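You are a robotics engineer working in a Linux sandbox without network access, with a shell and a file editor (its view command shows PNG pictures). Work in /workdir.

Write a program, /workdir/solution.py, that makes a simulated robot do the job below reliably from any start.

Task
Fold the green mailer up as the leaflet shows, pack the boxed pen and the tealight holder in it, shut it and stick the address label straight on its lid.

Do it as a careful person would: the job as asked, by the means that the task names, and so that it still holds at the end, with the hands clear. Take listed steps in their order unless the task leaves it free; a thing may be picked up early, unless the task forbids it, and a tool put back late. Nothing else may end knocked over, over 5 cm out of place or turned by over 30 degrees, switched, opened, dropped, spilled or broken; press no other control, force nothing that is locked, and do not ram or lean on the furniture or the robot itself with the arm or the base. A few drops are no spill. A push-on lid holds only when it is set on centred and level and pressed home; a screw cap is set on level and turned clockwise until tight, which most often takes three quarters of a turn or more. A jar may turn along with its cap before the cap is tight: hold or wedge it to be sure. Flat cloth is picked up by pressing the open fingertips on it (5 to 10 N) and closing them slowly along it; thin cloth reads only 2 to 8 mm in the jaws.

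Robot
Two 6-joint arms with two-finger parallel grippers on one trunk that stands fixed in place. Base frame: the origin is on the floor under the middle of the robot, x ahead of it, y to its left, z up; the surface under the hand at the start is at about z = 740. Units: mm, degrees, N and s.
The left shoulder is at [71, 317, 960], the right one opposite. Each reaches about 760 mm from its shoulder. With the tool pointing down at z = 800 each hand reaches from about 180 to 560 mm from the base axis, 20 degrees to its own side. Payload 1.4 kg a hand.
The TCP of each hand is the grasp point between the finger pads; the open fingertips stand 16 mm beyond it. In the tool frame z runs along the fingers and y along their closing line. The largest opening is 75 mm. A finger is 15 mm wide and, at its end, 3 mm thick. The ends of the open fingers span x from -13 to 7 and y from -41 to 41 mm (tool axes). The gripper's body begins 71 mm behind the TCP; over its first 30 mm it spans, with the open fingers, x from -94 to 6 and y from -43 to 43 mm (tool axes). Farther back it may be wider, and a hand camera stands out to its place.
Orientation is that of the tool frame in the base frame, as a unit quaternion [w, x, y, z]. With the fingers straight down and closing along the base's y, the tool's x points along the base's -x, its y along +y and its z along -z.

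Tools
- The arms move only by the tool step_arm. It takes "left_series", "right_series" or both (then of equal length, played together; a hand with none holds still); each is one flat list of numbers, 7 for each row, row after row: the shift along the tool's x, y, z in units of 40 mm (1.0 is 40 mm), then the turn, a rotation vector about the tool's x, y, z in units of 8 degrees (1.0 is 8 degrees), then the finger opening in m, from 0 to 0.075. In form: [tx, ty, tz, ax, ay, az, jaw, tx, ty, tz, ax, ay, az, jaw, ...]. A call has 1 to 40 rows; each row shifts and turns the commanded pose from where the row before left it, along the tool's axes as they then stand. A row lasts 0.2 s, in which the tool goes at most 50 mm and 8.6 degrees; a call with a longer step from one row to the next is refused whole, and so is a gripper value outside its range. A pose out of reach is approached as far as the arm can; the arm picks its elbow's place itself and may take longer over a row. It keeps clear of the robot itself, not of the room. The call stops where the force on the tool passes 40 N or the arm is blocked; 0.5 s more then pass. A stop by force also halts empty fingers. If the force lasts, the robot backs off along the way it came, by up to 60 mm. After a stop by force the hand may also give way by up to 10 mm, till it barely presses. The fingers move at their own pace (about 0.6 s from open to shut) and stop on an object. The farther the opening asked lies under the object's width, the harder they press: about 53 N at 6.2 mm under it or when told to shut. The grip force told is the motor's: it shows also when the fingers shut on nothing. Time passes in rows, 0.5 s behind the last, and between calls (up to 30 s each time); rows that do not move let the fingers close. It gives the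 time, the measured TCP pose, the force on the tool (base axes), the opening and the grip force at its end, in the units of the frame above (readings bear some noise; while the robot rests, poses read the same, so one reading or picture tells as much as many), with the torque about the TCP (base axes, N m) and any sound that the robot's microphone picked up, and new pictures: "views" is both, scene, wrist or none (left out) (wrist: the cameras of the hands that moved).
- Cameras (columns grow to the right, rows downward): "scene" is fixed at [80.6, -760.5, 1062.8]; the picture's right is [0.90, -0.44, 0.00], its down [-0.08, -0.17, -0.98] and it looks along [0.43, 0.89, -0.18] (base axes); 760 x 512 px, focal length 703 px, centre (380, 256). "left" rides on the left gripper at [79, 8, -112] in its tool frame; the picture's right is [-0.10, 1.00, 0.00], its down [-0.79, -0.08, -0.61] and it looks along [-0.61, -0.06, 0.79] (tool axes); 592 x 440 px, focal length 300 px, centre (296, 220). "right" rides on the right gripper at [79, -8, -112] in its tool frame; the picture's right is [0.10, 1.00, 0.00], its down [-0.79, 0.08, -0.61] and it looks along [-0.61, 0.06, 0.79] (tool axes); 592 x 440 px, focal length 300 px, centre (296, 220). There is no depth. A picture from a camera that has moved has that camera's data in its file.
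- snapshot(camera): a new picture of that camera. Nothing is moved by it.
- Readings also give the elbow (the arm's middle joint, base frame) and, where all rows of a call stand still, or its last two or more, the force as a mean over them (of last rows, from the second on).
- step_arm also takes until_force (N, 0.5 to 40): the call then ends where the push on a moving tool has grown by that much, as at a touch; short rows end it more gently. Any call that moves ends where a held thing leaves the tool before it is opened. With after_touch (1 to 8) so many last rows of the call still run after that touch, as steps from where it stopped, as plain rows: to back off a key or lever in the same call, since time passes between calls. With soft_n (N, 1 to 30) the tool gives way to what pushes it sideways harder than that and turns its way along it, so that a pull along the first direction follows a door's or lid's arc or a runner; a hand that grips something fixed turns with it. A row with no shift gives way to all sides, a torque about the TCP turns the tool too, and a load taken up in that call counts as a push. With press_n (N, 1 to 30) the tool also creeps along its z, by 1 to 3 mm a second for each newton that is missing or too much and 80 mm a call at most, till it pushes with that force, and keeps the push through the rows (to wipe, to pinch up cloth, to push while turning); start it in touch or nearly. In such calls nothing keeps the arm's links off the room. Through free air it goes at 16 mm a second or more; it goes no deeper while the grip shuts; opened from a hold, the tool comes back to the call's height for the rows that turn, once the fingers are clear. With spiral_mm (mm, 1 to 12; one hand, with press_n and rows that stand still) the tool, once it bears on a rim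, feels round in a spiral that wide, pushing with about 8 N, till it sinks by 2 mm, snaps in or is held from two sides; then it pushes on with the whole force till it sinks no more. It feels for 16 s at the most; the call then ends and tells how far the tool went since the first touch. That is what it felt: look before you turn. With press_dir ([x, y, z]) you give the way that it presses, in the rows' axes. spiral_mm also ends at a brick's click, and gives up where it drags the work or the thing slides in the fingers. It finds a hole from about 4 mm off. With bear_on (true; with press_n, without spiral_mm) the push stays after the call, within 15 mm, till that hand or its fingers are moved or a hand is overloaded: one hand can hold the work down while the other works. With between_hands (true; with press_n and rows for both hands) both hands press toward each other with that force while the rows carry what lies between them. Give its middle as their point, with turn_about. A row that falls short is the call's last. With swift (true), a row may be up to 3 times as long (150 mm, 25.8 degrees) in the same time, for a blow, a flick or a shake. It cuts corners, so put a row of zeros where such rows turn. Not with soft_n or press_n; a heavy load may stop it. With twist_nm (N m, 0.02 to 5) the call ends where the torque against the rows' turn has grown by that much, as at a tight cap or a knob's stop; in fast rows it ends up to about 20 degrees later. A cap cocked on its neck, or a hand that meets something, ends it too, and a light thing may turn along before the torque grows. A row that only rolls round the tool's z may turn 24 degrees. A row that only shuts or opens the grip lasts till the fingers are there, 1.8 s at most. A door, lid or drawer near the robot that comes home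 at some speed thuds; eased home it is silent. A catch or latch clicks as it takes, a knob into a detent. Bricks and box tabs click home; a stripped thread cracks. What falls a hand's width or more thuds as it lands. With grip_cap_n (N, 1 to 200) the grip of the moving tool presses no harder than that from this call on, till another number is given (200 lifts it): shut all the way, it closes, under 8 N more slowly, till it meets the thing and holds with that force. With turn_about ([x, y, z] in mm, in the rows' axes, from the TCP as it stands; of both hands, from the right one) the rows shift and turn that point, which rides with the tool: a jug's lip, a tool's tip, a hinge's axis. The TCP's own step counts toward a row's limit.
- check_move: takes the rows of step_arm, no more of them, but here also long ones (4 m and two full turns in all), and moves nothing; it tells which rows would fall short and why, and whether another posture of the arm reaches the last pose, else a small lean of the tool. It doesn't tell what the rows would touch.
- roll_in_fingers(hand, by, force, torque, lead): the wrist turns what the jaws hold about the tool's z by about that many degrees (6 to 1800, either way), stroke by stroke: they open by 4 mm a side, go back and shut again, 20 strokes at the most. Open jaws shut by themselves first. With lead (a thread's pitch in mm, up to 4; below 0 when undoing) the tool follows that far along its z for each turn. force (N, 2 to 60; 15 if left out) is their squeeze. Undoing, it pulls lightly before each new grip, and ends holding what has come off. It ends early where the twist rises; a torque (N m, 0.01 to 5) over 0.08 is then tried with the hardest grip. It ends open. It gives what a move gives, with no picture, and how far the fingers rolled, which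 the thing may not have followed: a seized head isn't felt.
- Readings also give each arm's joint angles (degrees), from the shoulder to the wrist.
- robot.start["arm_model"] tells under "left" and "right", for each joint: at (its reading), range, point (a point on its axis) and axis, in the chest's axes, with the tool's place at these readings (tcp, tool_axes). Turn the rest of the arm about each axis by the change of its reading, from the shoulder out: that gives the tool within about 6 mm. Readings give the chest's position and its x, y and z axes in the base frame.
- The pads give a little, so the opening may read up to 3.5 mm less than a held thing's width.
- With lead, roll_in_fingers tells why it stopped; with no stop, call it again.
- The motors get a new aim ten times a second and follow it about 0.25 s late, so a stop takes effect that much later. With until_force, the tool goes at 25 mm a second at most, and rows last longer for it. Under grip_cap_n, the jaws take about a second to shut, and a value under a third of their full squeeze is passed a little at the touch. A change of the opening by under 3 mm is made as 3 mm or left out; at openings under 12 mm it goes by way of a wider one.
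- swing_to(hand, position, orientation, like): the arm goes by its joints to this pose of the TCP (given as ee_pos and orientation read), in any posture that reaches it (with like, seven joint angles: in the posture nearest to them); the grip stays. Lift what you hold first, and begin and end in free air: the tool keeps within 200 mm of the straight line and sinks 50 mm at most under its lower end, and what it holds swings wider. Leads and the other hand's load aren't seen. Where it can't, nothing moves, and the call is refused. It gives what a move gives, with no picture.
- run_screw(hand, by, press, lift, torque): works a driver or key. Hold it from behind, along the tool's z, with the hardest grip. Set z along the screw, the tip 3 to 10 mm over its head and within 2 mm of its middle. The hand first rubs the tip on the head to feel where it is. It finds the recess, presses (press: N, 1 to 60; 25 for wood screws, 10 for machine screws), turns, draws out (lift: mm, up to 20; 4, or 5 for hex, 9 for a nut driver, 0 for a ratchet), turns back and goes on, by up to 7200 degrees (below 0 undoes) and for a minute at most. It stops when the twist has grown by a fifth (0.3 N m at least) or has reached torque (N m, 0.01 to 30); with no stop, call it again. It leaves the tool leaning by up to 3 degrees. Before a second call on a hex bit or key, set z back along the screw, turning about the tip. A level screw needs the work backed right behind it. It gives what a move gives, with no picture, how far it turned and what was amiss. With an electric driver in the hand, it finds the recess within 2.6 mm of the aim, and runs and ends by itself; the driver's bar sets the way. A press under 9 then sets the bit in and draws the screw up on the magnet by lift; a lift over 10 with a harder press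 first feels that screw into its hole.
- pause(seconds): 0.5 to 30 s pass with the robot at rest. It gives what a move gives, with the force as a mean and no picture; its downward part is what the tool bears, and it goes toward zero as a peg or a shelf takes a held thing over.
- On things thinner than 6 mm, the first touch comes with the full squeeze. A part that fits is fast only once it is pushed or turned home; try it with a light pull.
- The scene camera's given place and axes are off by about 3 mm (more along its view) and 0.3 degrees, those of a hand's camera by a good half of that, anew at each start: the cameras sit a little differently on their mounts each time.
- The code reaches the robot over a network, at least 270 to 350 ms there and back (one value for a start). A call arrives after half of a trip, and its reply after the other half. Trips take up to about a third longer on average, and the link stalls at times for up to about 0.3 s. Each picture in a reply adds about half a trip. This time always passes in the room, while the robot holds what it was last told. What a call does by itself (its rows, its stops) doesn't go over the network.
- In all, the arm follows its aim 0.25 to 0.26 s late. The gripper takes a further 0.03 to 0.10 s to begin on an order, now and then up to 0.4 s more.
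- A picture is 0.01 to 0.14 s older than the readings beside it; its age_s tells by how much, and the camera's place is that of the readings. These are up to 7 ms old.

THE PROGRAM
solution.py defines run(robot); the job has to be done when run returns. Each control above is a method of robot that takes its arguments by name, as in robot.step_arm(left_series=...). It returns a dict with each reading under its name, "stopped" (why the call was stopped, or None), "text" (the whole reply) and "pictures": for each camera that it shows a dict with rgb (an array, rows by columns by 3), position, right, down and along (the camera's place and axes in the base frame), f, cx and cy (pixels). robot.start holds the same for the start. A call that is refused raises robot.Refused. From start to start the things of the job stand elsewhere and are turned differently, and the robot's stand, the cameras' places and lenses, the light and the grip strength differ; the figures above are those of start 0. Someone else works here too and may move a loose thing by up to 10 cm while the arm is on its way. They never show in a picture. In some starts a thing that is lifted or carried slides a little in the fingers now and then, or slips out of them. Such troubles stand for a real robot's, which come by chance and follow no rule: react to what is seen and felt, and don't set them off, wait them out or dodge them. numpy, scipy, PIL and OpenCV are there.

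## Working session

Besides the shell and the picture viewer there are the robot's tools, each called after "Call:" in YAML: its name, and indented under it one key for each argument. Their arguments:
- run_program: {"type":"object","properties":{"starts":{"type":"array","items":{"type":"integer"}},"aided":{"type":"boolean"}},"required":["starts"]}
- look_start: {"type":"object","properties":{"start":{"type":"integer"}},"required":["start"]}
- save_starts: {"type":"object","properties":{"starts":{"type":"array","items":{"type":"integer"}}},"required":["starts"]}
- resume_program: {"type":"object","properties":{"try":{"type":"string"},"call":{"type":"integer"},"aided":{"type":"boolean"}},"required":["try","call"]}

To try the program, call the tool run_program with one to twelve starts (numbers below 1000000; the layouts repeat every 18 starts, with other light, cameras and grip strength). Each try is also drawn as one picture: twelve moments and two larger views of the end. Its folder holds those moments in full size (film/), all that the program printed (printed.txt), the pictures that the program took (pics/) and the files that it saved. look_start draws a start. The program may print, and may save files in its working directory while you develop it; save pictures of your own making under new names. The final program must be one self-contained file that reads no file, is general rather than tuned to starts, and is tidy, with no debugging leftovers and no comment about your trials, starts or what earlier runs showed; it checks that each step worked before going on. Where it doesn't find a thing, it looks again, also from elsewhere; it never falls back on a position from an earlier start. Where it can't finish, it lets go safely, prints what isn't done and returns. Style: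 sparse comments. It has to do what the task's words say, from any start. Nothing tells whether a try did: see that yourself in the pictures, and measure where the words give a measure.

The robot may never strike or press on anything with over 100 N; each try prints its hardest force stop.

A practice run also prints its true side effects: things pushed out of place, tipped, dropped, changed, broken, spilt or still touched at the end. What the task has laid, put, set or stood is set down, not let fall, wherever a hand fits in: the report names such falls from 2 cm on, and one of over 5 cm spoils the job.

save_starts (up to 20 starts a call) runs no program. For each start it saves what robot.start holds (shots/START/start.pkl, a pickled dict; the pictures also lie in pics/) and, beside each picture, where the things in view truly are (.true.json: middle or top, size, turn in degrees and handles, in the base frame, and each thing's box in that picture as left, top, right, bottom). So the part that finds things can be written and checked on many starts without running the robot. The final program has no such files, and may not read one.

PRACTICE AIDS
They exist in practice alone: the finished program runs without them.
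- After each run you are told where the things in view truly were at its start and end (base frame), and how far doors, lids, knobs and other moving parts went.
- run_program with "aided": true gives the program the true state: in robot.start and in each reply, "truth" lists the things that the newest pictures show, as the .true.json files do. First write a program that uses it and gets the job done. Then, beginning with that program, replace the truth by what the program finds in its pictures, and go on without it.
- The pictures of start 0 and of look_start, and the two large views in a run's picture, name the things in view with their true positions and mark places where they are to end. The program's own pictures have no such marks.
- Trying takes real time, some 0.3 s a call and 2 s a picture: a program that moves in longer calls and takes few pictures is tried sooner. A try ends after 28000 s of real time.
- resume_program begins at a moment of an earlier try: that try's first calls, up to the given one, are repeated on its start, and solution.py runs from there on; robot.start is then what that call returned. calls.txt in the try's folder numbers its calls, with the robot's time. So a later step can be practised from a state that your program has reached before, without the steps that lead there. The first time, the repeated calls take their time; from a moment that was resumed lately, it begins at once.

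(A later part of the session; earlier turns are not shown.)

```bash
cd /workdir && cat src/60_walls.py src/65_sides.py
```

```text
# ---------------------------------------------------------------- the back and the front wall

WALLS = {'back': 1, 'front': -1}


def pinch(u, v, slant, camera):
    """A hand that has a panel of the flat blank between its fingers; it comes from the right, slanting to the base."""
    z = -vec(cosd(slant), np.sign(v) * sind(slant), 0)
    x = camera * vec(-sind(slant), np.sign(v) * cosd(slant), 0)
    return touch((u, v, CARD / 2), np.c_[x, np.cross(z, x), z])


EAR_PINCH = {'back': pinch(128, 105, 27, -1), 'front': pinch(128, -105, 38, 1)}
WALL_PINCH = pinch(86, 100, 41, 1)
# Angle of the wall, angle of the ear that leads it, push downward, share of the way to the next place.
TURNS = {'back': [(0, 40, 3, 0), (30, 35, 4, .2), (60, 28, 5, .5), (80, 10, 6, .7), (92, -3, 7, .8), (105, -25, 9, .9),
                  (125, -38, 13, 1), (140, -42, 15, 1), (150, -44, 17, 1)],
         'front': [(0, 40, 3, 0), (30, 26, 4, .2), (60, 20, 5, .5), (80, 8, 6, .7), (92, -3, 7, .8), (105, -10, 9, .9),
                   (130, -12, 13, 1)]}
BACK_AGAIN = [(125, -34, 5), (105, -20, 2), (92, -3, 1), (79, 0, 0)]


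def by_ear(wall, angle, ear, down=0.0):
    return folded(f'right_{wall}_ear', **{wall: angle, f'right_{wall}_ear': ear}) @ EAR_PINCH[wall], 0, -down * UP


def press_way(wall):
    R = stance(-90, 20, -15) if wall == 'back' else stance(-90, 25, -5)
    return [(touch((55, 86 * WALLS[wall], z), R), 0, -down * UP) for z, down in ((35, 0), (8, 0), (4, 0), (4, 14))]


def pry_way(wall, force=7.0):
    """A pad pushes on the ear's edge and takes it up by friction: hover, way in, way up, way out."""
    def at(u, z, push=FREE, a=0):
        return touch((u, 86 * WALLS[wall], z), stance(-104, 9 - 0.3 * a, -4), 5, -25), 50, push

    def arc(a, radius, push):
        return at(EAR_U + radius * cosd(a), 1 + radius * sind(a), -push * vec(cosd(a), 0, sind(a)), a)

    way_in = [at(158, 6), at(158, 0, (0, 0, -3)), at(158, 0, (0, 0, -4)), at(148, 0, (2 - force, 0, -3.5)),
              at(148, 0, (-1 - force, 0, -2.5))]
    return at(165, 30), way_in, [arc(a, 53, force) for a in range(0, 51, 5)], [arc(50, 54, 0), arc(50, 62, 0), at(165, 30)]


def scoop_way(wall):
    """The lower finger goes under the raised ear and lifts it."""
    R, (u, v, _) = by_ear(wall, 0, 40)[0][:3, :3], apply(EAR_PINCH[wall], TIP)
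    ear = f'right_{wall}_ear'
    points = [(170, v, 22), (158, v, 7), (143, v, 6.5)]
    points += [apply(folded(ear, **{ear: a}), (r, v, 0)) for a, r in ((22, 142), (32, 139), (40, 135), (41, u))]
    pushes = [FREE] * 3 + [(0, 0, 1), (-1, 0, 1), (-2, 0, 1), (-2, 0, 0)]
    return [(touch(point, R, 0, -15), 30, push) for point, push in zip(points, pushes)]


def on_front(angle, gap=3.0, push=FREE):
    return touch(apply(folded('front', front=angle), (30, -HALF_V - 57, CARD / 2 - gap)), stance(-90, 20, -15)), 0, push


def by_wall(angle, down=0.0):
    return folded('back', back=angle) @ WALL_PINCH, 0, -down * UP


def backed(stop, by, jaw):
    return stop[0] @ pose((0, 0, -by)), jaw, FREE


def lift_scenes(wall):
    hover, way_in, way_up, _ = pry_way(wall)
    back = 75 * (wall == 'front')
    return [Scene([hover, way_in[1], way_up[-1]], press_way(wall)[-1:], back=back),
            Scene(scoop_way(wall)[::2], press_way(wall)[-1:], back=back)]


def turn_scenes(wall):
    scenes = [Scene([by_ear(wall, a, ear)], share=share, **{'back': 72, wall: a}) for a, ear, _, share in TURNS[wall][1:]]
    if wall == 'back':
        return scenes + [Scene([by_ear(wall, a, ear)], back=a) for a, ear, _ in BACK_AGAIN[1::2]]
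    return scenes + [Scene([by_ear(wall, 130, -12), backed(by_ear(wall, 130, -12), 70, 35)],
                           [on_front(127, 35), on_front(165)], back=70, front=130)]


def plan_wall(rig, wall, carry, carrier=None):
    """The hand for a wall, the place where it takes the ear, and the place where the wall is turned over."""
    options = []
    for side in SIDE:
        scenes = lift_scenes(wall) + on_the_way(back=75 * (wall == 'front'))[:2]
        if carry:
            scenes += [Scene(carry, share=s, back=79) if side == carrier else Scene((), carry, s, back=79) for s in (0.5, 1)]
        cost, start = best_place(rig, side, scenes)
        scenes = turn_scenes(wall)
        if wall == 'front':
            scenes.append(Scene([by_wall(83), backed(by_wall(83), 55, 45)], back=70, front=86))
        more, end = best_place(rig, side, scenes, start)
        options.append((cost + more, side, start, end))
    return min(options)[1:]


def take_ear(hand, wall):
    rig, helper, ear = hand.rig, hand.other, f'{hand.side}_{wall}_ear'
    approach(helper, press_way(wall)[0])
    helper.move(press_way(wall)[1:], 7)
    rig.holder = helper.side
    for force in (7, 7, 9, 6, 10):
        if rig.track.angle(ear) > 8:
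            break
        hover, way_in, way_up, way_out = pry_way(wall, force)
        approach(hand, hover)
        hand.move(way_in, 5)
        hand.move(way_up)
        hand.move(way_out, views='both')
        see(rig, {ear: 12})
    way = scoop_way(wall)
    approach(hand, way[0])
    hand.move(way[1:2], 8)
    rig.settle(hand.side)
    hand.move(way[2:3], 5)
    hand.move(way[3:], 6)
    hand.move([by_ear(wall, 0, 40)] * 3, 6)
    rig.track.expect(ear, 40, 2)
    rig.holder = None
    helper.move(press_way(wall)[2::-1])
    rig.park(helper.side)
    hand.check_hold('ear')


def turn_wall(hand, wall, goal):
    start, table = hand.rig.track.place.copy(), TURNS[wall][1:]
    for rows in (table[:2], table[2:4], table[4:]):
        hand.move([by_ear(wall, *row[:3]) for row in rows], 8, [start + row[3] * (goal - start) for row in rows])
        hand.rig.track.expect(wall, rows[-1][0] - 4, 5)
        hand.check_hold('ear')


def carry(hand, stop, goal, lift=0.0, **options):
    """Takes the mailer along in the hand that holds it."""
    hand.rig.holder, places = None, np.linspace(hand.rig.track.place, goal, 5)
    way = [(shifted(stop[0], UP * z), 0, FREE) for z in (0, lift, lift, lift, lift, lift, 0)]
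    hand.move(way + [stop], 10, [places[0], *places, goal, goal], **options)


def raise_back(rig):
    side, start, end = plan_wall(rig, 'back', None)
    drag(rig, start, np.vstack([grid([-150, -90, 90, 150], [-40, 0, 40]), grid([-70, 70], [-100, 100, 170])]), CARD)
    hand = Hand(rig, side)
    take_ear(hand, 'back')
    turn_wall(hand, 'back', end)
    hand.move([by_ear('back', *row) for row in BACK_AGAIN], 8)
    rig.track.expect('back', 78, 3)
    rig.plan = plan_wall(rig, 'front', [by_ear('back', 79, 0), backed(by_ear('back', 79, 0), 45, 30)], side)
    carry(hand, by_ear('back', 79, 0), rig.plan[1])
    rig.let_go(side, 30, 45, views='both')
    see(rig, {'back': 74, f'{side}_back_ear': -13, f'{OTHER[side]}_back_ear': -6}, 10)
    if rig.track.angle('back') < 58:
        raise Failed('the back wall did not stay up')


def raise_front(rig):
    side, _, end = rig.plan
    hand, helper = Hand(rig, side), Hand(rig, OTHER[side])
    take_ear(hand, 'front')
    turn_wall(hand, 'front', end)
    see(rig, {'front': 127, f'{side}_front_ear': -7, 'back': 70}, 8, ('scene', helper.side))
    approach(helper, on_front(rig.track.angle('front'), 35))
    a = rig.track.angle('front')
    helper.move([on_front(a, 8), on_front(a, 3, (0, 1, -4)), on_front(a + 3, 3, (0, 3, -13))], 8)
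    rig.let_go(side, 35, 70)
    helper.move([on_front(a, 3, (0, v, z)) for a, v, z in ((145, 3, -16), (160, 2, -19), (170, 1, -22), (176, 0, -25))], 6)
    helper.move([on_front(160, 3, (0, 1, -12)), on_front(140, 3, (0, 2, -8)), on_front(120, 3, (0, 2, -3)), on_front(104),
                 (shifted(on_front(95, 20)[0], UP * 40), 0, FREE)], views='both')
    see(rig, {'front': 86, 'left_front_ear': -21, 'right_front_ear': -21, 'back': 69}, 14, (side,))
    if rig.track.angle('front') < 72:
        raise Failed('the front wall did not stay up')
# ---------------------------------------------------------------- the side walls

# Angle of the outer wall, of the inner wall to it, lean of the tool, jaw opening, push outward and upward.
ROLL = [(0, 0, 36, 8, 0, 0), (15, 8, 36, 12, -.7, 1), (30, 15, 38, 20, -1, 1), (45, 18, 40, 30, -1.5, .5),
        (60, 22, 38, 40, -2, 0), (75, 32, 33, 52, -2.3, -.7), (86, 52, 28, 60, -3.3, -2.5), (90, 78, 22, None, -4, -4),
        (90, 100, 18, None, -4, -5.5), (90, 120, 13, None, -3, -5.5), (90, 140, 8, None, -2, -4.5)]
OUTER_FACE = 99.6
LATCHED = {'outer': 89.7, 'top': 80, 'inner': 99, 'front_ear': 89.5, 'back_ear': 89.5}


def latched(*sides):
    return {'front': 88.5, 'back': 88.5, **{f'{side}_{name}': a for side in sides for name, a in LATCHED.items()}}


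OPEN_BOX = latched('left', 'right')


def ear_way(wall, standing, rest):
    """A closed finger sweeps an ear round its upright crease: hover, way in, the stroke, way out."""
    ear = f'right_{wall}_ear'

    def at(a, gap=5.0, force=0.0, away=FREE):
        F = folded(ear, **{wall: standing, ear: a})
        out, back = ramp(a, [(0, 38, 0), (90, 40, -10), (125, 40, -12)] if wall == 'back' else [(0, 38, 0), (90, 40, -5)])
        point = apply(F, (EAR_U + 42, WALLS[wall] * (HALF_V + 35), -gap)) + away
        return touch(point, stance(-170, out, back)), 0, F[:3, 2] * force

    stroke = [at(a, 5, 0.088 * np.clip(a - rest, 0, 0.4 * (a - min(rest, 0)) + 9))
              for a in (rest, 15, 30, 45, 60, 75, 90, 105, 120, 135) if a >= rest]
    return at(rest, 16, 0, vec(25, 0, 45)), at(rest, 16), stroke, [at(100), at(75), at(55), at(50, 12, 0, vec(35, 0, 45))]


def rolling(k, out=0.0, up=0.0):
    """The leading finger lies on the inner wall and rolls it over; the other one comes to back the outer wall."""
    outer, inner, lean, jaw, *push = ROLL[k]
    point = vec(HALF_U + out, -15, CARD / 2 + up)
    for length, a in ((69.1, outer), (6.6, outer + inner / 2), (48, outer + inner), (-2.8, outer + inner + 90)):
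        point += length * vec(cosd(a), 0, sind(a))
    jaw = jaw or (OUTER_FACE - 1.5 - point[0]) / cosd(lean)
    return touch(point, stance(-90, lean, -22), 0, jaw / 2 + 1.5), jaw, (push[0], 0, push[1])


def clamping(gap, lean, jaw, up=0.0, deep=52.0):
    """The fingers astride the double wall, leaning inward so that only their tips press on it."""
    point = vec(OUTER_FACE, -10, 70) + deep * vec(sind(lean), 0, -cosd(lean)) - gap / 2 * vec(cosd(lean), 0, sind(lean))
    return touch(point, stance(-90, -lean, -22)), jaw, up * UP


def astride(down=0.0, jaw=0.0):
    return touch((95, -26, 45), stance(-90, 0, -32)), jaw, -down * UP


def take_side(hand):
    approach(hand, backed(astride(), 55, 35))
    hand.move([astride(0, 35)])
    hand.move([astride(), astride(), astride(10)])
    hand.check_hold('side wall', 4)


def tilted(stop):
    return pose(UP * 15, ry(6)) @ stop[0], 0, FREE


def side_scenes(held, to_the_end, **folds):
    scenes = []
    for wall in WALLS:
        hover, _, stroke, _ = ear_way(wall, 86, -10)
        scenes.append(Scene([hover, stroke[0], stroke[5], stroke[-1]], [held], **folds))
    return scenes + [Scene([rolling(0, 34, 25), rolling(0, 0, 18), rolling(3)], [tilted(held), held], **folds),
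                     Scene([rolling(6), rolling(10)], [held], **folds),
                     Scene([clamping(12, 7, 12), clamping(9, 0, 9)], [held] * to_the_end, **folds)]


def push_ears(hand):
    rig = hand.rig
    for wall in WALLS:
        ear = f'{hand.side}_{wall}_ear'
        for _ in range(3):
            if rig.track.angle(ear) > 58:
                break
            approach(hand, ear_way(wall, rig.track.angle(wall), rig.track.angle(ear))[0])
            _, way_in, stroke, way_out = ear_way(wall, rig.track.angle(wall), rig.track.angle(ear))
            hand.move([way_in])
            hand.move(stroke)
            hand.move(way_out, 16, views='both')
            see(rig, {ear: 75}, 3)


def roll_side(hand, held, loose, upright):
    """The helper tilts the mailer so that a finger gets under the flap; held, loose and upright are its stops."""
    rig, helper = hand.rig, hand.other
    approach(hand, rolling(0, 34, 25))
    rig.holder = None
    helper.move([loose, tilted(loose)])
    hand.move([rolling(0, 34, 18), rolling(0, 0, 18)], 10)
    helper.move([loose, held], views='both')
    rig.holder = helper.side
    see(rig, {f'{hand.side}_outer': 5}, 4)
    for rows in ((1, 2), (3, 4), (5, 6), (7, 8), (9, 10)):
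        hand.move([rolling(k) for k in rows])
        if rows[-1] == 6:
            helper.move([upright])


def latch(hand):
    """Squeezes the foot of the double wall and drags the inner wall down till its tabs drop into their slots."""
    rig = hand.rig
    rig.holder, clicks = None, rig.clicks
    hand.move([clamping(34, 3, 34, 0, 46), clamping(24, 7, 24, 2), clamping(15, 7, 15, 3)] + [clamping(15, 7, 12, 3)] * 2, 5)
    for lean, down in ((7, 18), (7, 29), (5, 29), (3, 29), (1, 29)):
        if rig.clicks == clicks:
            hand.move([clamping(12, lean, 12, -down)] * 2)
    hand.move([clamping(12, 2, 12, -8), clamping(12, 0, 14)], views='both')
    if rig.clicks == clicks:
        raise Failed(f'the tabs of the {hand.side} wall did not click home')
    see(rig, latched(hand.side), 3)


def first_side(rig):
    folds, options = {'front': 86, 'back': 85}, []
    for side in SIDE:
        taking = Scene((), [by_wall(83), backed(by_wall(83), 55, 45)], 0, back=70, front=86)
        scenes = side_scenes(by_wall(85), True, **folds) + [taking, Scene((), [by_wall(75)], 0.5, **folds)]
        options.append((*best_place(rig, side, scenes), side))
    _, place, side = min(options, key=lambda option: option[0])
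    hand, helper = Hand(rig, side), Hand(rig, OTHER[side])
    rig.park(side)
    rest = rig.track.angle('back')
    approach(helper, backed(by_wall(max(rest, 83)), 55, 45))
    helper.move([backed(by_wall(max(rest, 83)), 0, 45)], 10)
    helper.move([by_wall(max(rest, 83))] * 3)
    helper.check_hold('back wall')
    carry(helper, by_wall(rest), place, 3)
    helper.move([by_wall(85, 10)], views='both')
    rig.holder = helper.side
    see(rig, {'back': 84, f'{helper.side}_back_ear': 0}, 6)
    push_ears(hand)
    roll_side(hand, by_wall(82, 12), by_wall(rest), by_wall(90, 12))
    latch(hand)
    rig.let_go(helper.side, 35)
    rig.let_go(side, 30, 70)


def second_side(rig):
    helper = Hand(rig, max(SIDE, key=lambda side: rig.track.angle(side + '_inner')))
    hand, folds = helper.other, latched('left')
    rig.park(hand.side)
    take_side(helper)
    scenes = side_scenes(astride(), False, **folds) + [Scene((), [astride()], 0.5, **folds)]
    carry(helper, astride(10), best_place(rig, hand.side, scenes)[1], 3, views='both')
    rig.holder = helper.side
    see(rig, slid=6)
    push_ears(hand)
    roll_side(hand, astride(12), astride(), astride(12))
    rig.let_go(helper.side, 30)
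    rig.park(helper.side)
    latch(hand)
    rig.let_go(hand.side, 30, 85)


def relocate(rig, options):
    """Takes the open box to the best place for one of these (side, scenes); tells the side."""
    plans = [(*best_place(rig, side, scenes + on_the_way(**OPEN_BOX)), side) for side, scenes in options]
    _, goal, side = min(plans, key=lambda plan: plan[0])
    if np.linalg.norm((goal - rig.track.place) * vec(1, 1, 3)) > 15:
        M, scene = lying(np.linspace(rig.track.place, goal, 3)), Scene([astride(), backed(astride(), 55, 35)], **OPEN_BOX)
        hand = Hand(rig, min(SIDE, key=lambda hand: (scene.reach(rig, hand, M) + scene.things(rig, hand, M)).sum()))
        rig.park(hand.other.side)
        take_side(hand)
        carry(hand, astride(6), goal, 3)
        rig.let_go(hand.side, 30, views='both')
        see(rig, slid=6)
    return side
```

```bash
cd /workdir && cat src/70_pack.py src/75_shut.py src/80_label.py src/90_run.py
```

```text
# ---------------------------------------------------------------- packing

# Width, jaw opening to take it and to leave it, where it is set down along v, and its outline as balls.
GOODS = {PEN: (40, 68, 50, 14, grid([-58, 0, 58], [0], [-4], [22])), TEALIGHT: (56, 75, 68, -18, grid([0], [0], [-4], [29]))}


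def over_box(thing, R, z, jaw=0.0, push=FREE):
    return touch((0, GOODS[thing][3], z), R), jaw, push


def shove_way():
    return [(touch((0, v, z), stance(0, 20, back)), 0, FREE)
            for v, z, back in ((10, 45, -13), (-22, 42, -8), (-22, 12, -8), (13, 12, -15), (13, 12, -15), (7, 12, -15), (2, 112, -13))]


def pack_scenes():
    return [Scene([over_box(thing, R, z) for z in (8, 107)], **OPEN_BOX)
            for thing, R in ((PEN, stance(0, 20, -13)), (TEALIGHT, stance(-90, 0, -22)))]


def plan_grasp(rig, thing, place, foot):
    """The pose in which the left hand takes a thing, and its stance in the box."""
    if thing is PEN:
        pairs = [(rz(place[2] + turn) @ mirrored('left', pose(R=stance(camera, out, back)))[:3, :3], stance(camera, out, -13),
                  abs(back) + abs(out - 20) / 2)
                 for turn in (0, 180) for camera in (0, 180) for out in (-10, 5, 20, 32) for back in (-24, -12, 0, 12, 24)]
    else:
        pairs = [(rz(turn) @ stance(-90, 0, back), stance(-90, 0, back), abs(back + 22) / 2)
                 for turn in range(0, 360, 15) for back in (-12, -22, -34)]

    def merit(pair):
        taking, leaving, oddness = pair
        T = np.array([touch((*place[:2], DESK + foot + z), taking) for z in (4, 70)]
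                     + [rig.track.M @ mirrored('left', over_box(thing, leaving, z)[0]) for z in (8, 107)])
        balls = joined(arm_parts('left', T, 60)[2:-1])
        room = min(rig.desk.distance(balls).min(), card_distance(rig.track.frames(), balls).min())
        return -want(14, 5, solve_arm('left', T)[1].min()) - want(6, 5, room) - oddness / 30

    taking, leaving, _ = max(pairs, key=merit)
    return touch((*place[:2], DESK + foot + 4), taking), leaving


def footing(rig, place):
    """How high a thing at this place stands over the desk."""
    if (np.abs(apply(inv(lying(rig.places[TRAY])), (*place[:2], DESK))[:2]) < (85, 100)).all():
        return TRAY_TOP
    return CARD if in_box(rig, place) else 0.0


def in_box(rig, place):
    return (np.abs(apply(inv(rig.track.M), (*place[:2], DESK))[:2]) < (90, 56)).all()


def spot(rig, thing, views, reach):
    """Looks for a thing round its last place; tells whether it is seen."""
    place = rig.places[thing]
    for reach in (reach, 15):
        place, found = thing.locate(views, rig.desk.wood, level(footing(rig, place) + thing.height), place, reach)
    if found:
        rig.places[thing] = place
    return found


def seek(rig, thing):
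    """Looks all over the left arm's part of the desk."""
    views = []
    for x, y, lean, spin in OVERVIEWS:
        rig.travel('left', natural('left', vec(x, y, 1010), lean, spin), 75, views='both')
        views += rig.views()
        if spot(rig, thing, views, 500):
            return
    raise Failed(f'the {thing.name} was not found')


def pack(rig, thing):
    hand, arm = Hand(rig, 'left'), rig.arms['left']
    width, wide, loose, _, outline = GOODS[thing]
    rig.park('right')
    for _ in range(4):
        before = rig.places[thing]
        T, R = plan_grasp(rig, thing, before, footing(rig, before))
        rig.travel('left', shifted(T, UP * 70), wide, views='wrist')
        if not spot(rig, thing, rig.views(), 130):
            seek(rig, thing)
        elif np.linalg.norm(rig.places[thing][:2] - before[:2]) < 15:
            break
    place = rig.places[thing]
    T = lying(place * vec(1, 1, 0) + UP * ((place[2] - before[2] + 90) % 180 - 90)) @ inv(lying(before * vec(1, 1, 0))) @ T
    rig.move('left', [(shifted(T, UP * 24), wide, FREE)])
    rig.settle('left')
    rig.move('left', [(T, wide, FREE)], 6)
    rig.grip('left', 0, 6, grip_cap_n=22)
    rig.move('left', [(shifted(T, UP * 110), 0, FREE)], 20, watch=True)
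    hand.check_hold(thing.name, width - 6)
    arm.load = [moved(inv(T) @ lying(place, T[2, 3]), outline)]
    approach(hand, over_box(thing, R, 107), pace=0.6, watch=True)
    hand.move([over_box(thing, R, 34)], watch=True)
    rig.settle('left')
    hand.check_hold(thing.name, width - 6)
    hand.move([over_box(thing, R, 10), over_box(thing, R, 8, 0, (0, 0, -3))], 5)
    arm.load, arm.push = [], FREE
    rig.grip('left', loose, grip_cap_n=200)
    if thing is PEN:
        hand.move([over_box(thing, R, 45, loose)])
        hand.move(shove_way()[:3])
        hand.move(shove_way()[3:], 8, views='both')
    else:
        hand.move([over_box(thing, R, 112, loose)], views='both')
    see(rig, slid=3)
    rig.places[thing] = rig.track.place.copy()
    if not spot(rig, thing, [view for view in rig.views() if view.name == 'left'], 60):
        raise Failed(f'the {thing.name} is not in the box')
# ---------------------------------------------------------------- shutting the lid
# One hand, the keeper, folds its wing and then holds the lid by it; the other does its wing and the tuck flap.

AJAR = 48
# Distance from the lid's middle, depth before it, jaw opening, push inward and forward.
HEM = [[(132, -14, 0)], [(131, 0, 0, 0, 1), (125, 24, 26, .7, 2.2), (110, 41, 47, 1.5, 1.8)],
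       [(88, 45, 53, 2.5, .5), (65, 40, 48, 3, 0), (50, 32, 40, 2.5, -1)], [(48, 22, 28), (48, 8, 9), (48, 7, 0), (48, 7, 0)]]
BENDS = [[(15, 75, 1), (30, 75, 1), (45, 75, 1)], [(60, 75, 1), (75, 75, 1), (90, 75, 1)], [(105, 66, 1), (118, 52, .9)],
         [(120, 44, .5), (120, 42, 0), (120, 42, 0)]]


def at_wing(keeper, u, depth, jaw, inward=0.0, forward=0.0, down=0.0, lid=0.0):
    F = folded('lid', back=OPEN_BOX['back'], lid=lid)
    R = F[:3, :3] @ rx(-90) @ ry(58) @ rz(180 * keeper) @ rx(180)
    return touch(apply(F, (u, 201, depth - 1)), R, 0, (0.5 - keeper) * jaw), jaw, (-inward, -forward, -down)


def behind_wing(keeper):
    return shifted(at_wing(keeper, 132, -18, 0)[0], vec(40, 0, 25)), 0, FREE


def off_wing(keeper, to, lid=0.0):
    return [at_wing(keeper, *row, lid=lid) for row in ((48, 16, 22), (48, 16, 22), (80, 20, 28), (to, 20, 28))]


def at_tuck(tuck, jaw, share=0.0, gap=1.0):
    """One finger is on the tuck flap, the other comes down on the lid."""
    F = folded('tuck', back=OPEN_BOX['back'], lid=AJAR, tuck=tuck)
    T = touch(apply(F, (25, 284.5, -gap)), stance(0, 22, 30 - AJAR), 0, jaw / 2)
    return T, jaw, F[:3, 2] * min(10 * tuck, 4 * tuck + 230) / 42 * share


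def lowered(lid):
    return turn_about(vec(0, HALF_V, HEIGHT), (lid - AJAR, 0, 0)) @ at_tuck(120, 42)[0], 42, -4 * UP


def on_lid(lid, over=0.0, down=0.0):
    return touch(apply(folded('lid', back=OPEN_BOX['back'], lid=lid), (0, 220, -over)), stance(0, 25, -10)), 0, -down * UP


def shut_scenes():
    def hemming(keeper):
        return [behind_wing(keeper)] + [at_wing(keeper, *rows[-1]) for rows in HEM]

    return [Scene(hemming(True), [at_wing(False, 170, 15, 30), at_wing(False, 50, 2, 3)], **OPEN_BOX),
            Scene([at_wing(True, 48, 7, 8)], hemming(False), **OPEN_BOX),
            Scene(off_wing(True, 150, AJAR)[::3], [at_tuck(0, 75, 0, 25), at_tuck(90, 75), at_tuck(120, 42)], lid=AJAR, **OPEN_BOX),
            Scene((), [lowered(70), on_lid(70, 25), on_lid(90)], lid=70, **OPEN_BOX)]


def hem(hand, keeper):
    """Folds a wing flat on the lid, so that it stays square to it afterwards."""
    hand.travel(behind_wing(keeper))
    for rows in HEM:
        hand.move([at_wing(keeper, *row) for row in rows], 8)
    hand.check_hold('folded wing', 4.5)
    hand.rig.track.expect(hand.side + '_wing', 172, 2)


def close_lid(rig):
    keeper = Hand(rig, relocate(rig, [(side, shut_scenes()) for side in SIDE]))
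    tucker = keeper.other
    rig.park(keeper.side)
    approach(tucker, at_wing(False, 170, 15, 30))
    lid = rig.track.angle('back') + rig.track.angle('lid') - OPEN_BOX['back']
    tucker.move([at_wing(False, u, 15, 30, lid=lid) for u in (170, 50)])
    tucker.move([at_wing(False, 50, 2, 0, lid=lid)] * 3 + [at_wing(False, 50, 2, 0)])
    tucker.check_hold('lid')
    rig.holder = tucker.side
    hem(keeper, True)
    rig.holder = None
    tucker.move(off_wing(False, 175), views='both')
    rig.holder = keeper.side
    see(rig, {'lid': 0}, 4)
    hem(tucker, False)
    rig.holder = None
    tucker.move(off_wing(False, 150), views='both')
    see(rig, {tucker.side + '_wing': 92}, 4)
    keeper.move([at_wing(True, 48, 7, 0, down=9, lid=lid) for lid in (0, 16, 32, AJAR)], 8, views='both')
    see(rig, {'lid': AJAR}, 5)
    held = rig.aim(keeper.side)
    approach(tucker, at_tuck(0, 75, 0, 25))
    tucker.move([at_tuck(0, 75, 0, 4)])
    for rows in BENDS:
        way = [at_tuck(*row) for row in rows]
        backing = [(held, 0, rig.track.M[:3, :3] @ vec(0, -push[1], -9)) for _, _, push in way]
        rig.play({tucker.side: tucker.steps(way, 8), keeper.side: rig.line(keeper.side, backing)})
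    keeper.move(off_wing(True, 150, AJAR))
    for lids in ((54, 60), (66, 70)):
        tucker.move([lowered(lid) for lid in lids], 6)
    tucker.move([(lowered(70)[0], 60, FREE), (lowered(70)[0], 62, FREE), backed(lowered(70), 50, 62)], views='both')
    see(rig, {'lid': 72, 'tuck': 102, keeper.side + '_wing': 100}, 5, (keeper.side,))
    rig.park(keeper.side)
    lid = rig.track.angle('lid')
    if lid < 55:
        raise Failed('the tuck flap did not go in')
    approach(tucker, on_lid(lid, 25))
    tucker.move([on_lid(lid, 3), on_lid(80, 0, 8), on_lid(86, 0, 12)], 6)
    tucker.move([on_lid(92, 0, 20)] * 2)
    tucker.move([on_lid(90), on_lid(90, 60)], views='both')
    see(rig, {'lid': 91.5, 'tuck': 88}, 4, (keeper.side,))
    if rig.track.angle('lid') < 86:
        raise Failed('the lid did not stay shut')
# ---------------------------------------------------------------- the label
# Label frame: u to the right of its text, v to the top. A grasp is (u, v) of the fingertips and their heading from v.

SHUT_BOX = {**OPEN_BOX, 'lid': 91.5, 'tuck': 88, 'left_wing': 95, 'right_wing': 95}
LABEL_SPOT = pose((19, 0, 69.5))
LAYING, DROOP = 32, 8


def heading(angle):
    return vec(sind(angle), cosd(angle), 0)


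def slanting(angle, slope):
    z, x = heading(angle) * cosd(slope) - UP * sind(slope), heading(angle + 90)
    return np.c_[x, np.cross(z, x), z]


def laying(grasp, z, ahead=0.5, jaw=0.0):
    """The label's far corner touches first and stays, while the hand sinks."""
    tips, way = vec(*grasp[:2], 0), heading(grasp[2])
    length = (vec(32, 43, 0) - tips) @ way
    ahead += length - np.sqrt(length ** 2 - min(z, length * sind(LAYING + DROOP)) ** 2)
    return LABEL_SPOT @ touch(tips + z * UP + ahead * way, slanting(grasp[2], LAYING), 0, 0), jaw, FREE


def dabbing(u, v, z, down=0.0):
    """A stop of the left hand over a point of the label."""
    return touch(apply(LABEL_SPOT, (u, v, z)) * vec(-1, 1, 1), stance(77, 17, 4)), 0, -down * UP


LOOKOUT = dabbing(35, 85, 120)


def dab(u, v, force=6.0):
    return [dabbing(u, v, 12), dabbing(u, v, 3), dabbing(u, v, 1, force / 2), dabbing(u, v, 1, force)]


def turn_box(rig):
    grasp = (-16, -33, 72)
    scenes = [Scene([laying(grasp, 75), laying(grasp, 8)], [LOOKOUT], **SHUT_BOX),
              Scene([laying(grasp, 8), laying(grasp, 7, -45)], [dabbing(15, 28, 1), dabbing(8, 10, 1)], **SHUT_BOX),
              Scene((), [dabbing(-24, -35, 1), dabbing(24, -35, 1)], **SHUT_BOX)]
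    goal = best_place(rig, 'right', scenes + on_the_way(**SHUT_BOX))[1]
    drag(rig, goal, grid([-75, -40, 0, 40, 75], [-40, 0, 40]), 69.5)
    rig.park('left')


def take_label(rig):
    """Pinches the label's free corner and peels it off the feeder; gives the grasp."""
    def stop(angle, slope, ahead, z, jaw=34):
        point = vec(-13, -33, 2) + ahead * heading(angle) + z * UP
        return lying(rig.places[LABEL], DESK + FEEDER_TOP) @ touch(point, slanting(angle, slope)), jaw, FREE

    def merit(slant):
        T = np.array([stop(*slant, *at)[0] for at in ((-35, 45), (-30, 0), (0, 0), (10, 90))])
        room = rig.desk.distance(joined(arm_parts('right', T, 34)[2:-1])).min()
        return -want(12, 5, solve_arm('right', T)[1].min()) - want(12, 5, room) - abs(slant[0] - 75) / 30 - abs(slant[1] - 45) / 10

    for _ in range(4):
        before, slant = rig.places[LABEL], max(grid([60, 75, 90], [40, 45, 50]), key=merit)
        rig.travel('right', stop(*slant, -35, 45)[0], 34, views='both')
        place, found = LABEL.locate(rig.views(), rig.desk.wood, level(FEEDER_TOP), before, 130)
        if not found:
            raise Failed('the label was not found on its feeder')
        place[2] = before[2] + (place[2] - before[2] + 90) % 180 - 90
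        rig.places[LABEL] = place
        if np.linalg.norm(place - before) < 12:
            break
    rig.move('right', [stop(*slant, -30, 0)])
    rig.settle('right')
    rig.move('right', [stop(*slant, 0, 0)], 5)
    rig.grip('right', 0)
    rig.move('right', [stop(*slant, *at, 0) for at in ((2, 12), (8, 35), (10, 90))], 5)
    return vec(-18, -32, slant[0] - 6)


def in_hand(rig, grasp):
    """Measures how the label lies between the fingers."""
    T = rig.tool('right') @ pose(TIP)
    across, ahead = T[:3, 0], cosd(DROOP) * T[:3, 2] - sind(DROOP) * T[:3, 1] * np.sign(T[2, 1])
    plane = pose(T[:3, 3], np.c_[across, ahead, np.cross(across, ahead)])
    place, found = LABEL.locate([view for view in rig.snap('left') if view.name == 'left'], rig.desk.wood, plane,
                                rz(grasp[2]) @ -vec(*grasp[:2], 0), 25)
    if not found:
        raise Failed('the label is not in the hand')
    angle = grasp[2] + (place[2] - grasp[2] + 90) % 180 - 90
    return vec(*(rz(-angle) @ -vec(*place[:2], 0))[:2], angle)


def stick_label(rig):
    right, left = Hand(rig, 'right'), Hand(rig, 'left')
    grasp = take_label(rig)
    rig.arms['right'].load = [grid([-25, 25], [0], [40, 70], [20])]
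    right.travel(laying(grasp, 75), pace=0.6)
    approach(left, LOOKOUT)
    for _ in range(2):
        right.move([laying(grasp, 65)])
        rig.settle('right')
        grasp = in_hand(rig, grasp)
    rig.arms['right'].load = []
    right.move([laying(grasp, 60)])
    rig.settle('right')
    right.move([laying(grasp, z) for z in (50, 45, 38, 32, 26, 20, 14, 8)], 5)
    left.travel(dabbing(15, 28, 35))
    left.move(dab(15, 28) + dab(15, 28)[:1] + dab(8, 10))
    lifted = [(shifted(laying(grasp, 7, ahead)[0], UP * 5), 14, FREE) for ahead in (0.5, 0.5, 0.5, -8, -16, -28, -45)]
    right.move(lifted, 4)
    right.move([backed(lifted[-1], 50, 14)])
    left.move(dab(8, 10)[::-1] + [LOOKOUT], 20)
    rig.park('right')
    left.travel(dabbing(23, 35, 30))
    for v in (35, 12, -12, -35):
        left.move([stop for u in (23, 0, -23) for stop in dab(u, v) + dab(u, v)[:1]], 10)
    left.move([dabbing(0, 0, 120)], 25, views='both')
    see(rig)
# ---------------------------------------------------------------- the job


def pack_pen(rig):
    relocate(rig, [('left', pack_scenes() + shut_scenes())])
    pack(rig, PEN)


STEPS = [('find the things', survey), ('raise the back wall', raise_back), ('raise the front wall', raise_front),
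         ('fold the first side wall', first_side), ('fold the second side wall', second_side),
         ('pack the pen', pack_pen), ('pack the tealight holder', lambda rig: pack(rig, TEALIGHT)),
         ('shut the lid', close_lid), ('turn the box', turn_box), ('stick on the label', stick_label),
         ('clear the hands', lambda rig: rig.park('left', 'right'))]
```

```bash
cd /workdir && cat exp/dev.py dry.py build.py tmp/pl.py
```

```text
import pickle,os,time,traceback,glob
np.set_printoptions(precision=1,suppress=True,linewidth=220)
CHEAT=True;STOP=None
SHORT={'front wall':'front','back wall':'back','right outer wall':'right outer','left outer wall':'left outer','right wall top':'right top','left wall top':'left top','right inner wall':'right inner','left inner wall':'left inner','tuck flap':'tuck','left lid wing':'left wing','right lid wing':'right wing'}
ABBR=lambda n:n if '_' not in n else ''.join(w[0] for w in n.split('_')).capitalize()
def log(*a): print(*a,file=open('trace.txt','a'))
def ints(v): return ','.join('%d'%round(x) for x in v)
def where():
    st=[f for f in traceback.extract_stack() if f.name not in('<module>','call','where','move','play','travel','steps','stages','run','<lambda>','see_logged','grip','snap','after','play_logged','plan_logged') and 'solution' in f.filename]
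    return '%s:%d'%(st[-1].name,st[-1].lineno) if st else ''
class Spy:
    def __init__(s,robot): s._r=robot;s.start=robot.start;s.n=0;s.ang={};s.things={};s.shown={};s.note(robot.start)
    def note(s,r):
        s.last=r
        for t in r.get('truth',[]):
            s.things[t['name']]=t
            if t['name'].startswith('green mailer ') and 'now' in t: s.ang[SHORT.get(t['name'][13:],t['name'][13:]).replace(' ','_')]=t['now']
    def changed(s):
        new={k:v for k,v in s.ang.items() if abs(v-s.shown.get(k,0))>=1.5};s.shown.update(new);return ' '.join('%s=%d'%(ABBR(k),v) for k,v in new.items())
    def __getattr__(s,name):
        f=getattr(s._r,name)
        if name=='Refused': return f
        def call(**k):
            try: r=f(**k)
            except s._r.Refused as e: s.n+=1;log('  ! REFUSED',s.n,where(),str(e)[:200]);raise
            s.n+=1;s.note(r)
            extra=[l for l in r['text'].split('\n') if not any(w in l for w in ('_ee_pos','_orientation','_wrist_','_finger_gap','_grasp_force','_joint angles','_elbow','mean force','chest','joints allow','picture','stopped')) and not l.startswith('t:') and l.strip() and l!='taken']
            if r.get('stopped'): log('  !',s.n,r['stopped'][:60 if 'held' in r['stopped'] else 130],*([] if 'held thing' in r['stopped'] else ['FL',r['left_wrist_force'],'FR',r['right_wrist_force']]),*extra)
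            elif extra: log('  !',s.n,*extra)
            return r
        return call
def true_place(rig):
    m=rig.robot.things['green mailer'];return vec(*m['centre'][:2],m['yaw'])+getattr(rig,'gauge',0)
def rel(rig,name):
    t=rig.robot.things[name];m=rig.robot.things['green mailer']
    return '%s(%s y%d t%d)'%(name.split()[0 if name[0]=='t' else -1][:3],ints(apply(inv(lying(true_place(rig)-rig.gauge)),t['centre'])),wrap(t['yaw']-m['yaw']),t.get('tilt',0))
_play=Rig.play
def play_logged(rig,steps,*a,**k):
    try: _play(rig,steps,*a,**k)
    finally:
        s=rig.robot;Mi=inv(rig.track.M);o=[];w=where()
        if rig.desk:
            for h in steps: o+=[h[0].upper(),'e',ints(apply(Mi@rig.tool(h),TIP)-apply(Mi@rig.aim(h),TIP)),'F',ints(Mi[:3,:3]@rig.reply[h+'_wrist_force']),'g%.0f'%rig.gap(h)]
            m=s.things.get('green mailer')
            if m:
                o+=['dM',ints(true_place(rig)-rig.track.place),*(['tilt',m['tilt']] if m['tilt'] else []),s.changed()]
                if 'pack' in w: o+=[rel(rig,'boxed pen'),rel(rig,'tealight holder')]
                if 'label' in w: o+=[rel(rig,'address label')]
            log(s.n,w,*o)
Rig.play=play_logged
def thin(reply):
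    r={k:v for k,v in reply.items() if k!='truth'};r['pictures']={c:{**p,'rgb':cv2.imencode('.png',p['rgb'])[1]} for c,p in (r.get('pictures') or {}).items()};return r
_see=see
def see_logged(rig,*a,**k):
    s=rig.robot;before=copy.deepcopy(rig.track.__dict__);t0=time.process_time()
    try: return _see(rig,*a,**k)
    finally:
        true=true_place(rig) if 'green mailer' in s.things else None
        pickle.dump(dict(track=before,reply=thin(rig.reply),a=a,k=k,true=true,ang=dict(s.ang),n=s.n,where=where(),tilt=s.things.get('green mailer',{}).get('tilt')),open('sees.pkl','ab'))
        if true is not None:
            off={n:(rig.track.angle(n),v) for n,v in s.ang.items() if abs(rig.track.angle(n)-v)>=4};e=rig.track.place-true
            log('   see',where(),'%.1fs'%(time.process_time()-t0),'err',e,*['%s=%.0f/%d'%(ABBR(n),*v) for n,v in off.items()])
            if CHEAT:
                if np.linalg.norm(e*vec(1,1,2))>6: rig.track.x[PLACE]=true;log('   CHEAT place')
                for n,v in off.items(): rig.track.expect(n,v[1],2)
see=see_logged
_bp=best_place
def plan_logged(rig,side,*a,**k):
    r=_bp(rig,side,*a,**k);log('   plan',where(),side,'%.1f'%r[0],ints(r[1]));return r
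best_place=plan_logged
def key(r): return '/workdir/tmp/state/%s_%s_%s.pkl'%(r['t'],r['left_ee_pos'],r['right_ee_pos'])
def nearest(r):
    F=glob.glob('/workdir/tmp/state/*.pkl');me=np.r_[r['t']*5,r['left_ee_pos'],r['right_ee_pos']]
    def d(f):
        a,b,c=os.path.basename(f)[:-4].split('_');return np.linalg.norm(np.r_[float(a)*5,eval(b),eval(c)]-me)
    f=min(F,key=d);log('resume',os.path.basename(f)[:8],'off %.1f'%d(f));return f
THINGS={t.name:t for t in (PEN,TEALIGHT,LABEL,TRAY)}
def stages(robot,steps):
    spy=Spy(robot);rig=Rig(spy);done=[];marks=[]
    if robot.start['t']>0:
        d=pickle.load(open(nearest(robot.start),'rb'));done=d['done'];rig.__dict__.update(d['rig']);spy.n=d['n'];spy.ang={**d['ang'],**spy.ang};spy.things={**d['things'],**spy.things};spy.shown=dict(spy.ang)
        rig.track.__dict__.update(d['track']);rig.places={THINGS[k]:v for k,v in d['places'].items()};rig.desk=Desk.__new__(Desk);rig.desk.__dict__.update(pickle.load(open(rig.deskfile,'rb')))
        for h in SIDE: rig.arms[h].__dict__.update(d['arms'][h])
    def save(name):
        done.append(name)
        if not hasattr(rig,'deskfile'):
            rig.deskfile='/workdir/tmp/desks/%s.pkl'%ints(rig.track.place*10);pickle.dump({k:v for k,v in rig.desk.__dict__.items() if k!='solid'},open(rig.deskfile,'wb'));log('desk',rig.deskfile,'edge',rig.desk.edge,'place',rig.track.place)
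        state=dict(done=done,rig={k:v for k,v in rig.__dict__.items() if k not in('robot','reply','track','arms','desk','places')},places={k.name:v for k,v in rig.places.items()},track=rig.track.__dict__,arms={h:a.__dict__ for h,a in rig.arms.items()},n=spy.n,ang=spy.ang,things=spy.things)
        pickle.dump(state,open(key(rig.reply),'wb'));pickle.dump(state,open('state%d.pkl'%len(done),'wb'))
        log('== %s done: call %d t %.0f'%(name,spy.n,rig.reply['t']));marks.append(str(spy.n))
    try:
        for name,f in steps:
            if name in done: continue
            attempt(rig,f)
            if not done and 'green mailer' in spy.things: rig.gauge=rig.track.place-true_place(rig);rig.gauge[2]=0;log('gauge',rig.gauge)
            save(name)
            if name==STOP: break
    except Exception as e:
        msg='ERROR in %s @%d %r '%(name,spy.n,e)+' '.join(['%s:%d'%(x.name,x.lineno) for x in traceback.extract_tb(e.__traceback__) if x.name not in('stages','attempt','play_logged','see_logged')][:5]);log(msg);print(msg)
    print('calls',*marks)
if 'attempt' not in globals():
    def attempt(rig,f): f(rig)
def run(robot): stages(robot,STEPS)
"""dry.py starts... : runs the stages on a perfect, blind robot with saved desk maps (reach / clearance check)."""
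import sys,pickle,os,time,traceback
sys.path.insert(0,'/workdir')
src='\n\n'.join(open('/workdir/src/'+f).read() for f in sorted(os.listdir('/workdir/src')) if f.endswith('.py'));open('/tmp/dry_src.py','w').write(src)
exec(compile(src,'/tmp/dry_src.py','exec'))
np.set_printoptions(precision=0,suppress=True,linewidth=200)
NAMES=('f+','f-','body','wrist','boom','cam','motor','link','link2','fore','upper')
class Fake:
    Refused=RuntimeError
    def __init__(s):
        s.T={h:PARK[h].copy() for h in SIDE};s.jaw={h:75. for h in SIDE};s.t=0;s.start=s.reply();s.n=0;s.clear()
    def clear(s): s.low=(99,'');s.thing=(99,'');s.arms=(99,'');s.card=(99,'')
    def reply(s):
        r=dict(t=round(s.t,1),stopped=None,text='click' if any(f.name=='latch' for f in traceback.extract_stack()) else '',pictures={})
        for h in SIDE:
            q=Rotation.from_matrix(s.T[h][:3,:3]).as_quat()
            r.update({h+'_ee_pos':list(s.T[h][:3,3].round(1)),h+'_orientation':[q[3],*q[:3]],h+'_finger_gap':s.jaw[h],h+'_wrist_force':[0,0,0],h+'_grasp_force':0})
        return r
    def step_arm(s,**k):
        st=[f for f in traceback.extract_stack() if f.filename=='/tmp/dry_src.py' and f.name not in('play','move','travel','grip','settle')];w='%s:%d'%(st[-1].name,st[-1].lineno)
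        A={h:np.reshape(k[h+'_series'],(-1,7)) for h in SIDE if h+'_series' in k};n=len(list(A.values())[0]);s.n+=1
        for i in range(n):
            for h in A:
                r=A[h][i]
                if np.linalg.norm(r[:3])*40>50 or np.linalg.norm(r[3:6])*8>8.6: print('ROW TOO LONG',w,r*100)
                s.T[h]=s.T[h]@pose(r[:3]*40,rot(r[3:6]*8));s.jaw[h]=r[6]*1000;s.low=min(s.low,(solve_arm(h,s.T[h])[1],h[0]+w))
            if i%2==0 or i==n-1:
                P={h:arm_parts(h,true_pose(h,s.rig.arms[h].joints,np.zeros(24)) if i==n-1 else s.T[h],s.jaw[h]) for h in SIDE}
                for h in A:
                    for j in range(2,10):
                        s.thing=min(s.thing,(s.rig.desk.distance(P[h][j]).min(),h[0]+NAMES[j]+' '+w))
                s.arms=min(s.arms,(between(joined(P['left'][2:]),joined(P['right'][2:])),w))
        s.t+=.2*n+1;return s.reply()
    def snapshot(s,**k): return s.reply()
def see(rig,folds=None,*a,**k):
    for n,v in (folds or {}).items(): rig.track.expect(n,v,2)
spot=lambda *a:True;in_hand=lambda rig,g:g;Hand.check_hold=lambda *a:None;Rig.views=lambda s:[];Rig.snap=lambda s,*a:[];Rig.settle=lambda *a:None
LABEL.locate=lambda v,w,p,near,r:(near.copy(),True)
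_bp=best_place;LOG=[]
def why(rig,side,scenes,origin,place,thr=2.5):
    return ' '.join('%s%d=%.0f'%(t.__name__[0],k,c) for k,sc in enumerate(scenes) for t in (Scene.reach,Scene.footing,Scene.things,Scene.arms) for c in [np.sum(t(sc,rig,side,lying((origin+sc.share*(place-origin))[None])))] if c>thr)
def best_place(rig,side,scenes,origin=None,**k):
    c,p=_bp(rig,side,scenes,origin,**k);LOG.append('%s%.0f%s%s'%(side[0].upper(),c,p,why(rig,side,scenes,rig.track.place if origin is None else origin,p)));return c,p
def world(s):
    d,t,th,pl=pickle.load(open('/workdir/tmp/desk%d.pkl'%s,'rb'));f=Fake();rig=f.rig=Rig(f);rig.track.x[PLACE]=t['x'][PLACE];rig.desk=Desk.__new__(Desk);rig.desk.__dict__.update(d)
    rig.places={k:pl[k.name] for k in (PEN,TEALIGHT,LABEL,TRAY)};return f,rig
if __name__=='__main__':
  V='-v' in sys.argv
  for s in [int(a) for a in sys.argv[1:] if a[0]!='-']:
    f,rig=world(s);print('start',s,rig.track.place,'edge',rig.desk.edge);t0=time.time()
    for name,fn in STEPS[1:]:
        f.clear();err=''
        try: fn(rig)
        except Failed as e: err='FAILED %s '%e+' '.join('%s:%d'%(x.name,x.lineno) for x in traceback.extract_tb(sys.exc_info()[2])[1:4])
        o=['%s %.0f %s'%(k,*v) for k,v,lim in (('ik',f.low,9),('thing',f.thing,6),('arms',f.arms,24)) if v[0]<lim]
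        if o or err or V: print('  ',name.split(' the ')[-1],rig.track.place,*o,err,*(['\n        ',*LOG] if V else []))
        LOG.clear()
        if err: break
    print('   calls',f.n,'t %.0f'%f.t,'cpu %.0f'%(time.time()-t0))
import sys,glob
parts=sorted(glob.glob('/workdir/src/*.py'))+sys.argv[1:]
open('/workdir/solution.py','w').write('\n\n'.join(open(p).read().rstrip('\n')+'\n' for p in parts))
import py_compile;py_compile.compile('/workdir/solution.py',cfile='/tmp/x.pyc',doraise=True)
import sys,pickle,time;sys.path.insert(0,'/workdir')
from solution import *
import solution as S
np.set_printoptions(precision=0,suppress=True,linewidth=200)
class R0: pass
def world(s):
    d,t,th,pl=pickle.load(open('/workdir/tmp/desk%d.pkl'%s,'rb'))
    rig=R0();rig.track=Tracker();rig.track.__dict__.update(t);rig.desk=Desk.__new__(Desk);rig.desk.__dict__.update(d);rig.th=th;rig.pl=pl;return rig
def why(rig,side,scenes,origin,place,thr=1.5):
    o=[]
    for k,sc in enumerate(scenes):
        for t in (Scene.reach,Scene.footing,Scene.things,Scene.arms):
            c=np.sum(t(sc,rig,side,lying((origin+sc.share*(place-origin))[None])))
            if c>thr: o.append('%s%d=%.0f'%(t.__name__[0],k,c))
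    return ' '.join(o)
_bp=S.best_place;LOG=[]
def bp(rig,side,scenes,origin=None,**k):
    o=rig.track.place.copy() if origin is None else origin
    c,p=_bp(rig,side,scenes,origin,**k);LOG.append('%s %.1f %s %s'%(side[0].upper(),c,p,why(rig,side,scenes,o,p)));return c,p
S.best_place=bp
def flush(tag): print('  ',tag,' | '.join(LOG));LOG.clear()
if __name__=='__main__':
  for s in map(int,sys.argv[1:]):
    rig=world(s);print('start',s,rig.track.place,'edge',rig.desk.edge);t0=time.time()
    side,a,b=plan_wall(rig,'back',None);flush('back '+side);rig.track.x[PLACE]=b
    side,a,b=plan_wall(rig,'front',[by_ear('back',79,0),backed(by_ear('back',79,0),45,30)],side);flush('front '+side);rig.track.x[PLACE]=b
    folds={'front':86,'back':85};op=[]
    for side in SIDE:
        taking = Scene((), [by_wall(83), backed(by_wall(83), 55, 45)], 0, back=70, front=86)
        op.append((*bp(rig,side,side_scenes(by_wall(85), True, **folds) + [taking, Scene((), [by_wall(75)], 0.5, **folds)]),side))
    _,p,side=min(op,key=lambda o:o[0]);flush('side1 '+side);rig.track.x[PLACE]=p;held=clamping(9,0,9)[0]
    bp(rig,OTHER[side],side_scenes((held, 9), False, **latched('left')) + [Scene((), [(held, 9)], 0.5, **latched('left'))]);flush('side2 %.0fs'%(time.time()-t0))
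NAMES=('f+','f-','body','wrist','boom','cam','motor','link','link2','fore','upper')
def detail(rig,side,scenes,place):
    M=lying(vec(*place))
    for k,sc in enumerate(scenes):
        o=[];arms=[]
        for hand,stops in sc.hands(side):
            P=[arm_parts(hand,M@T,j) for T,j in stops];arms.append(P)
            o.append(hand[0].upper()+' ik '+','.join('%.0f'%solve_arm(hand,M@T)[1] for T,_ in stops))
            o.append('things %.0f %s#%d'%min((rig.desk.distance(p).min(),NAMES[i],n) for n,pp in enumerate(P) for i,p in enumerate(pp[:-1])))
            o.append('card %.0f %s#%d'%min((card_distance(sc.frames,moved(inv(M),p)*vec(OUT[side],1,1,1)).min(),NAMES[i+2],n) for n,pp in enumerate(P) for i,p in enumerate(pp[2:])))
        if len(arms)==2: o.append('arms %.0f %s#%d-%s'%min((between(p,q),NAMES[i],n,NAMES[j]) for n,a in enumerate(arms[0]) for b in arms[1] for i,p in enumerate(a) for j,q in enumerate(b)))
        print(k,*o)
```

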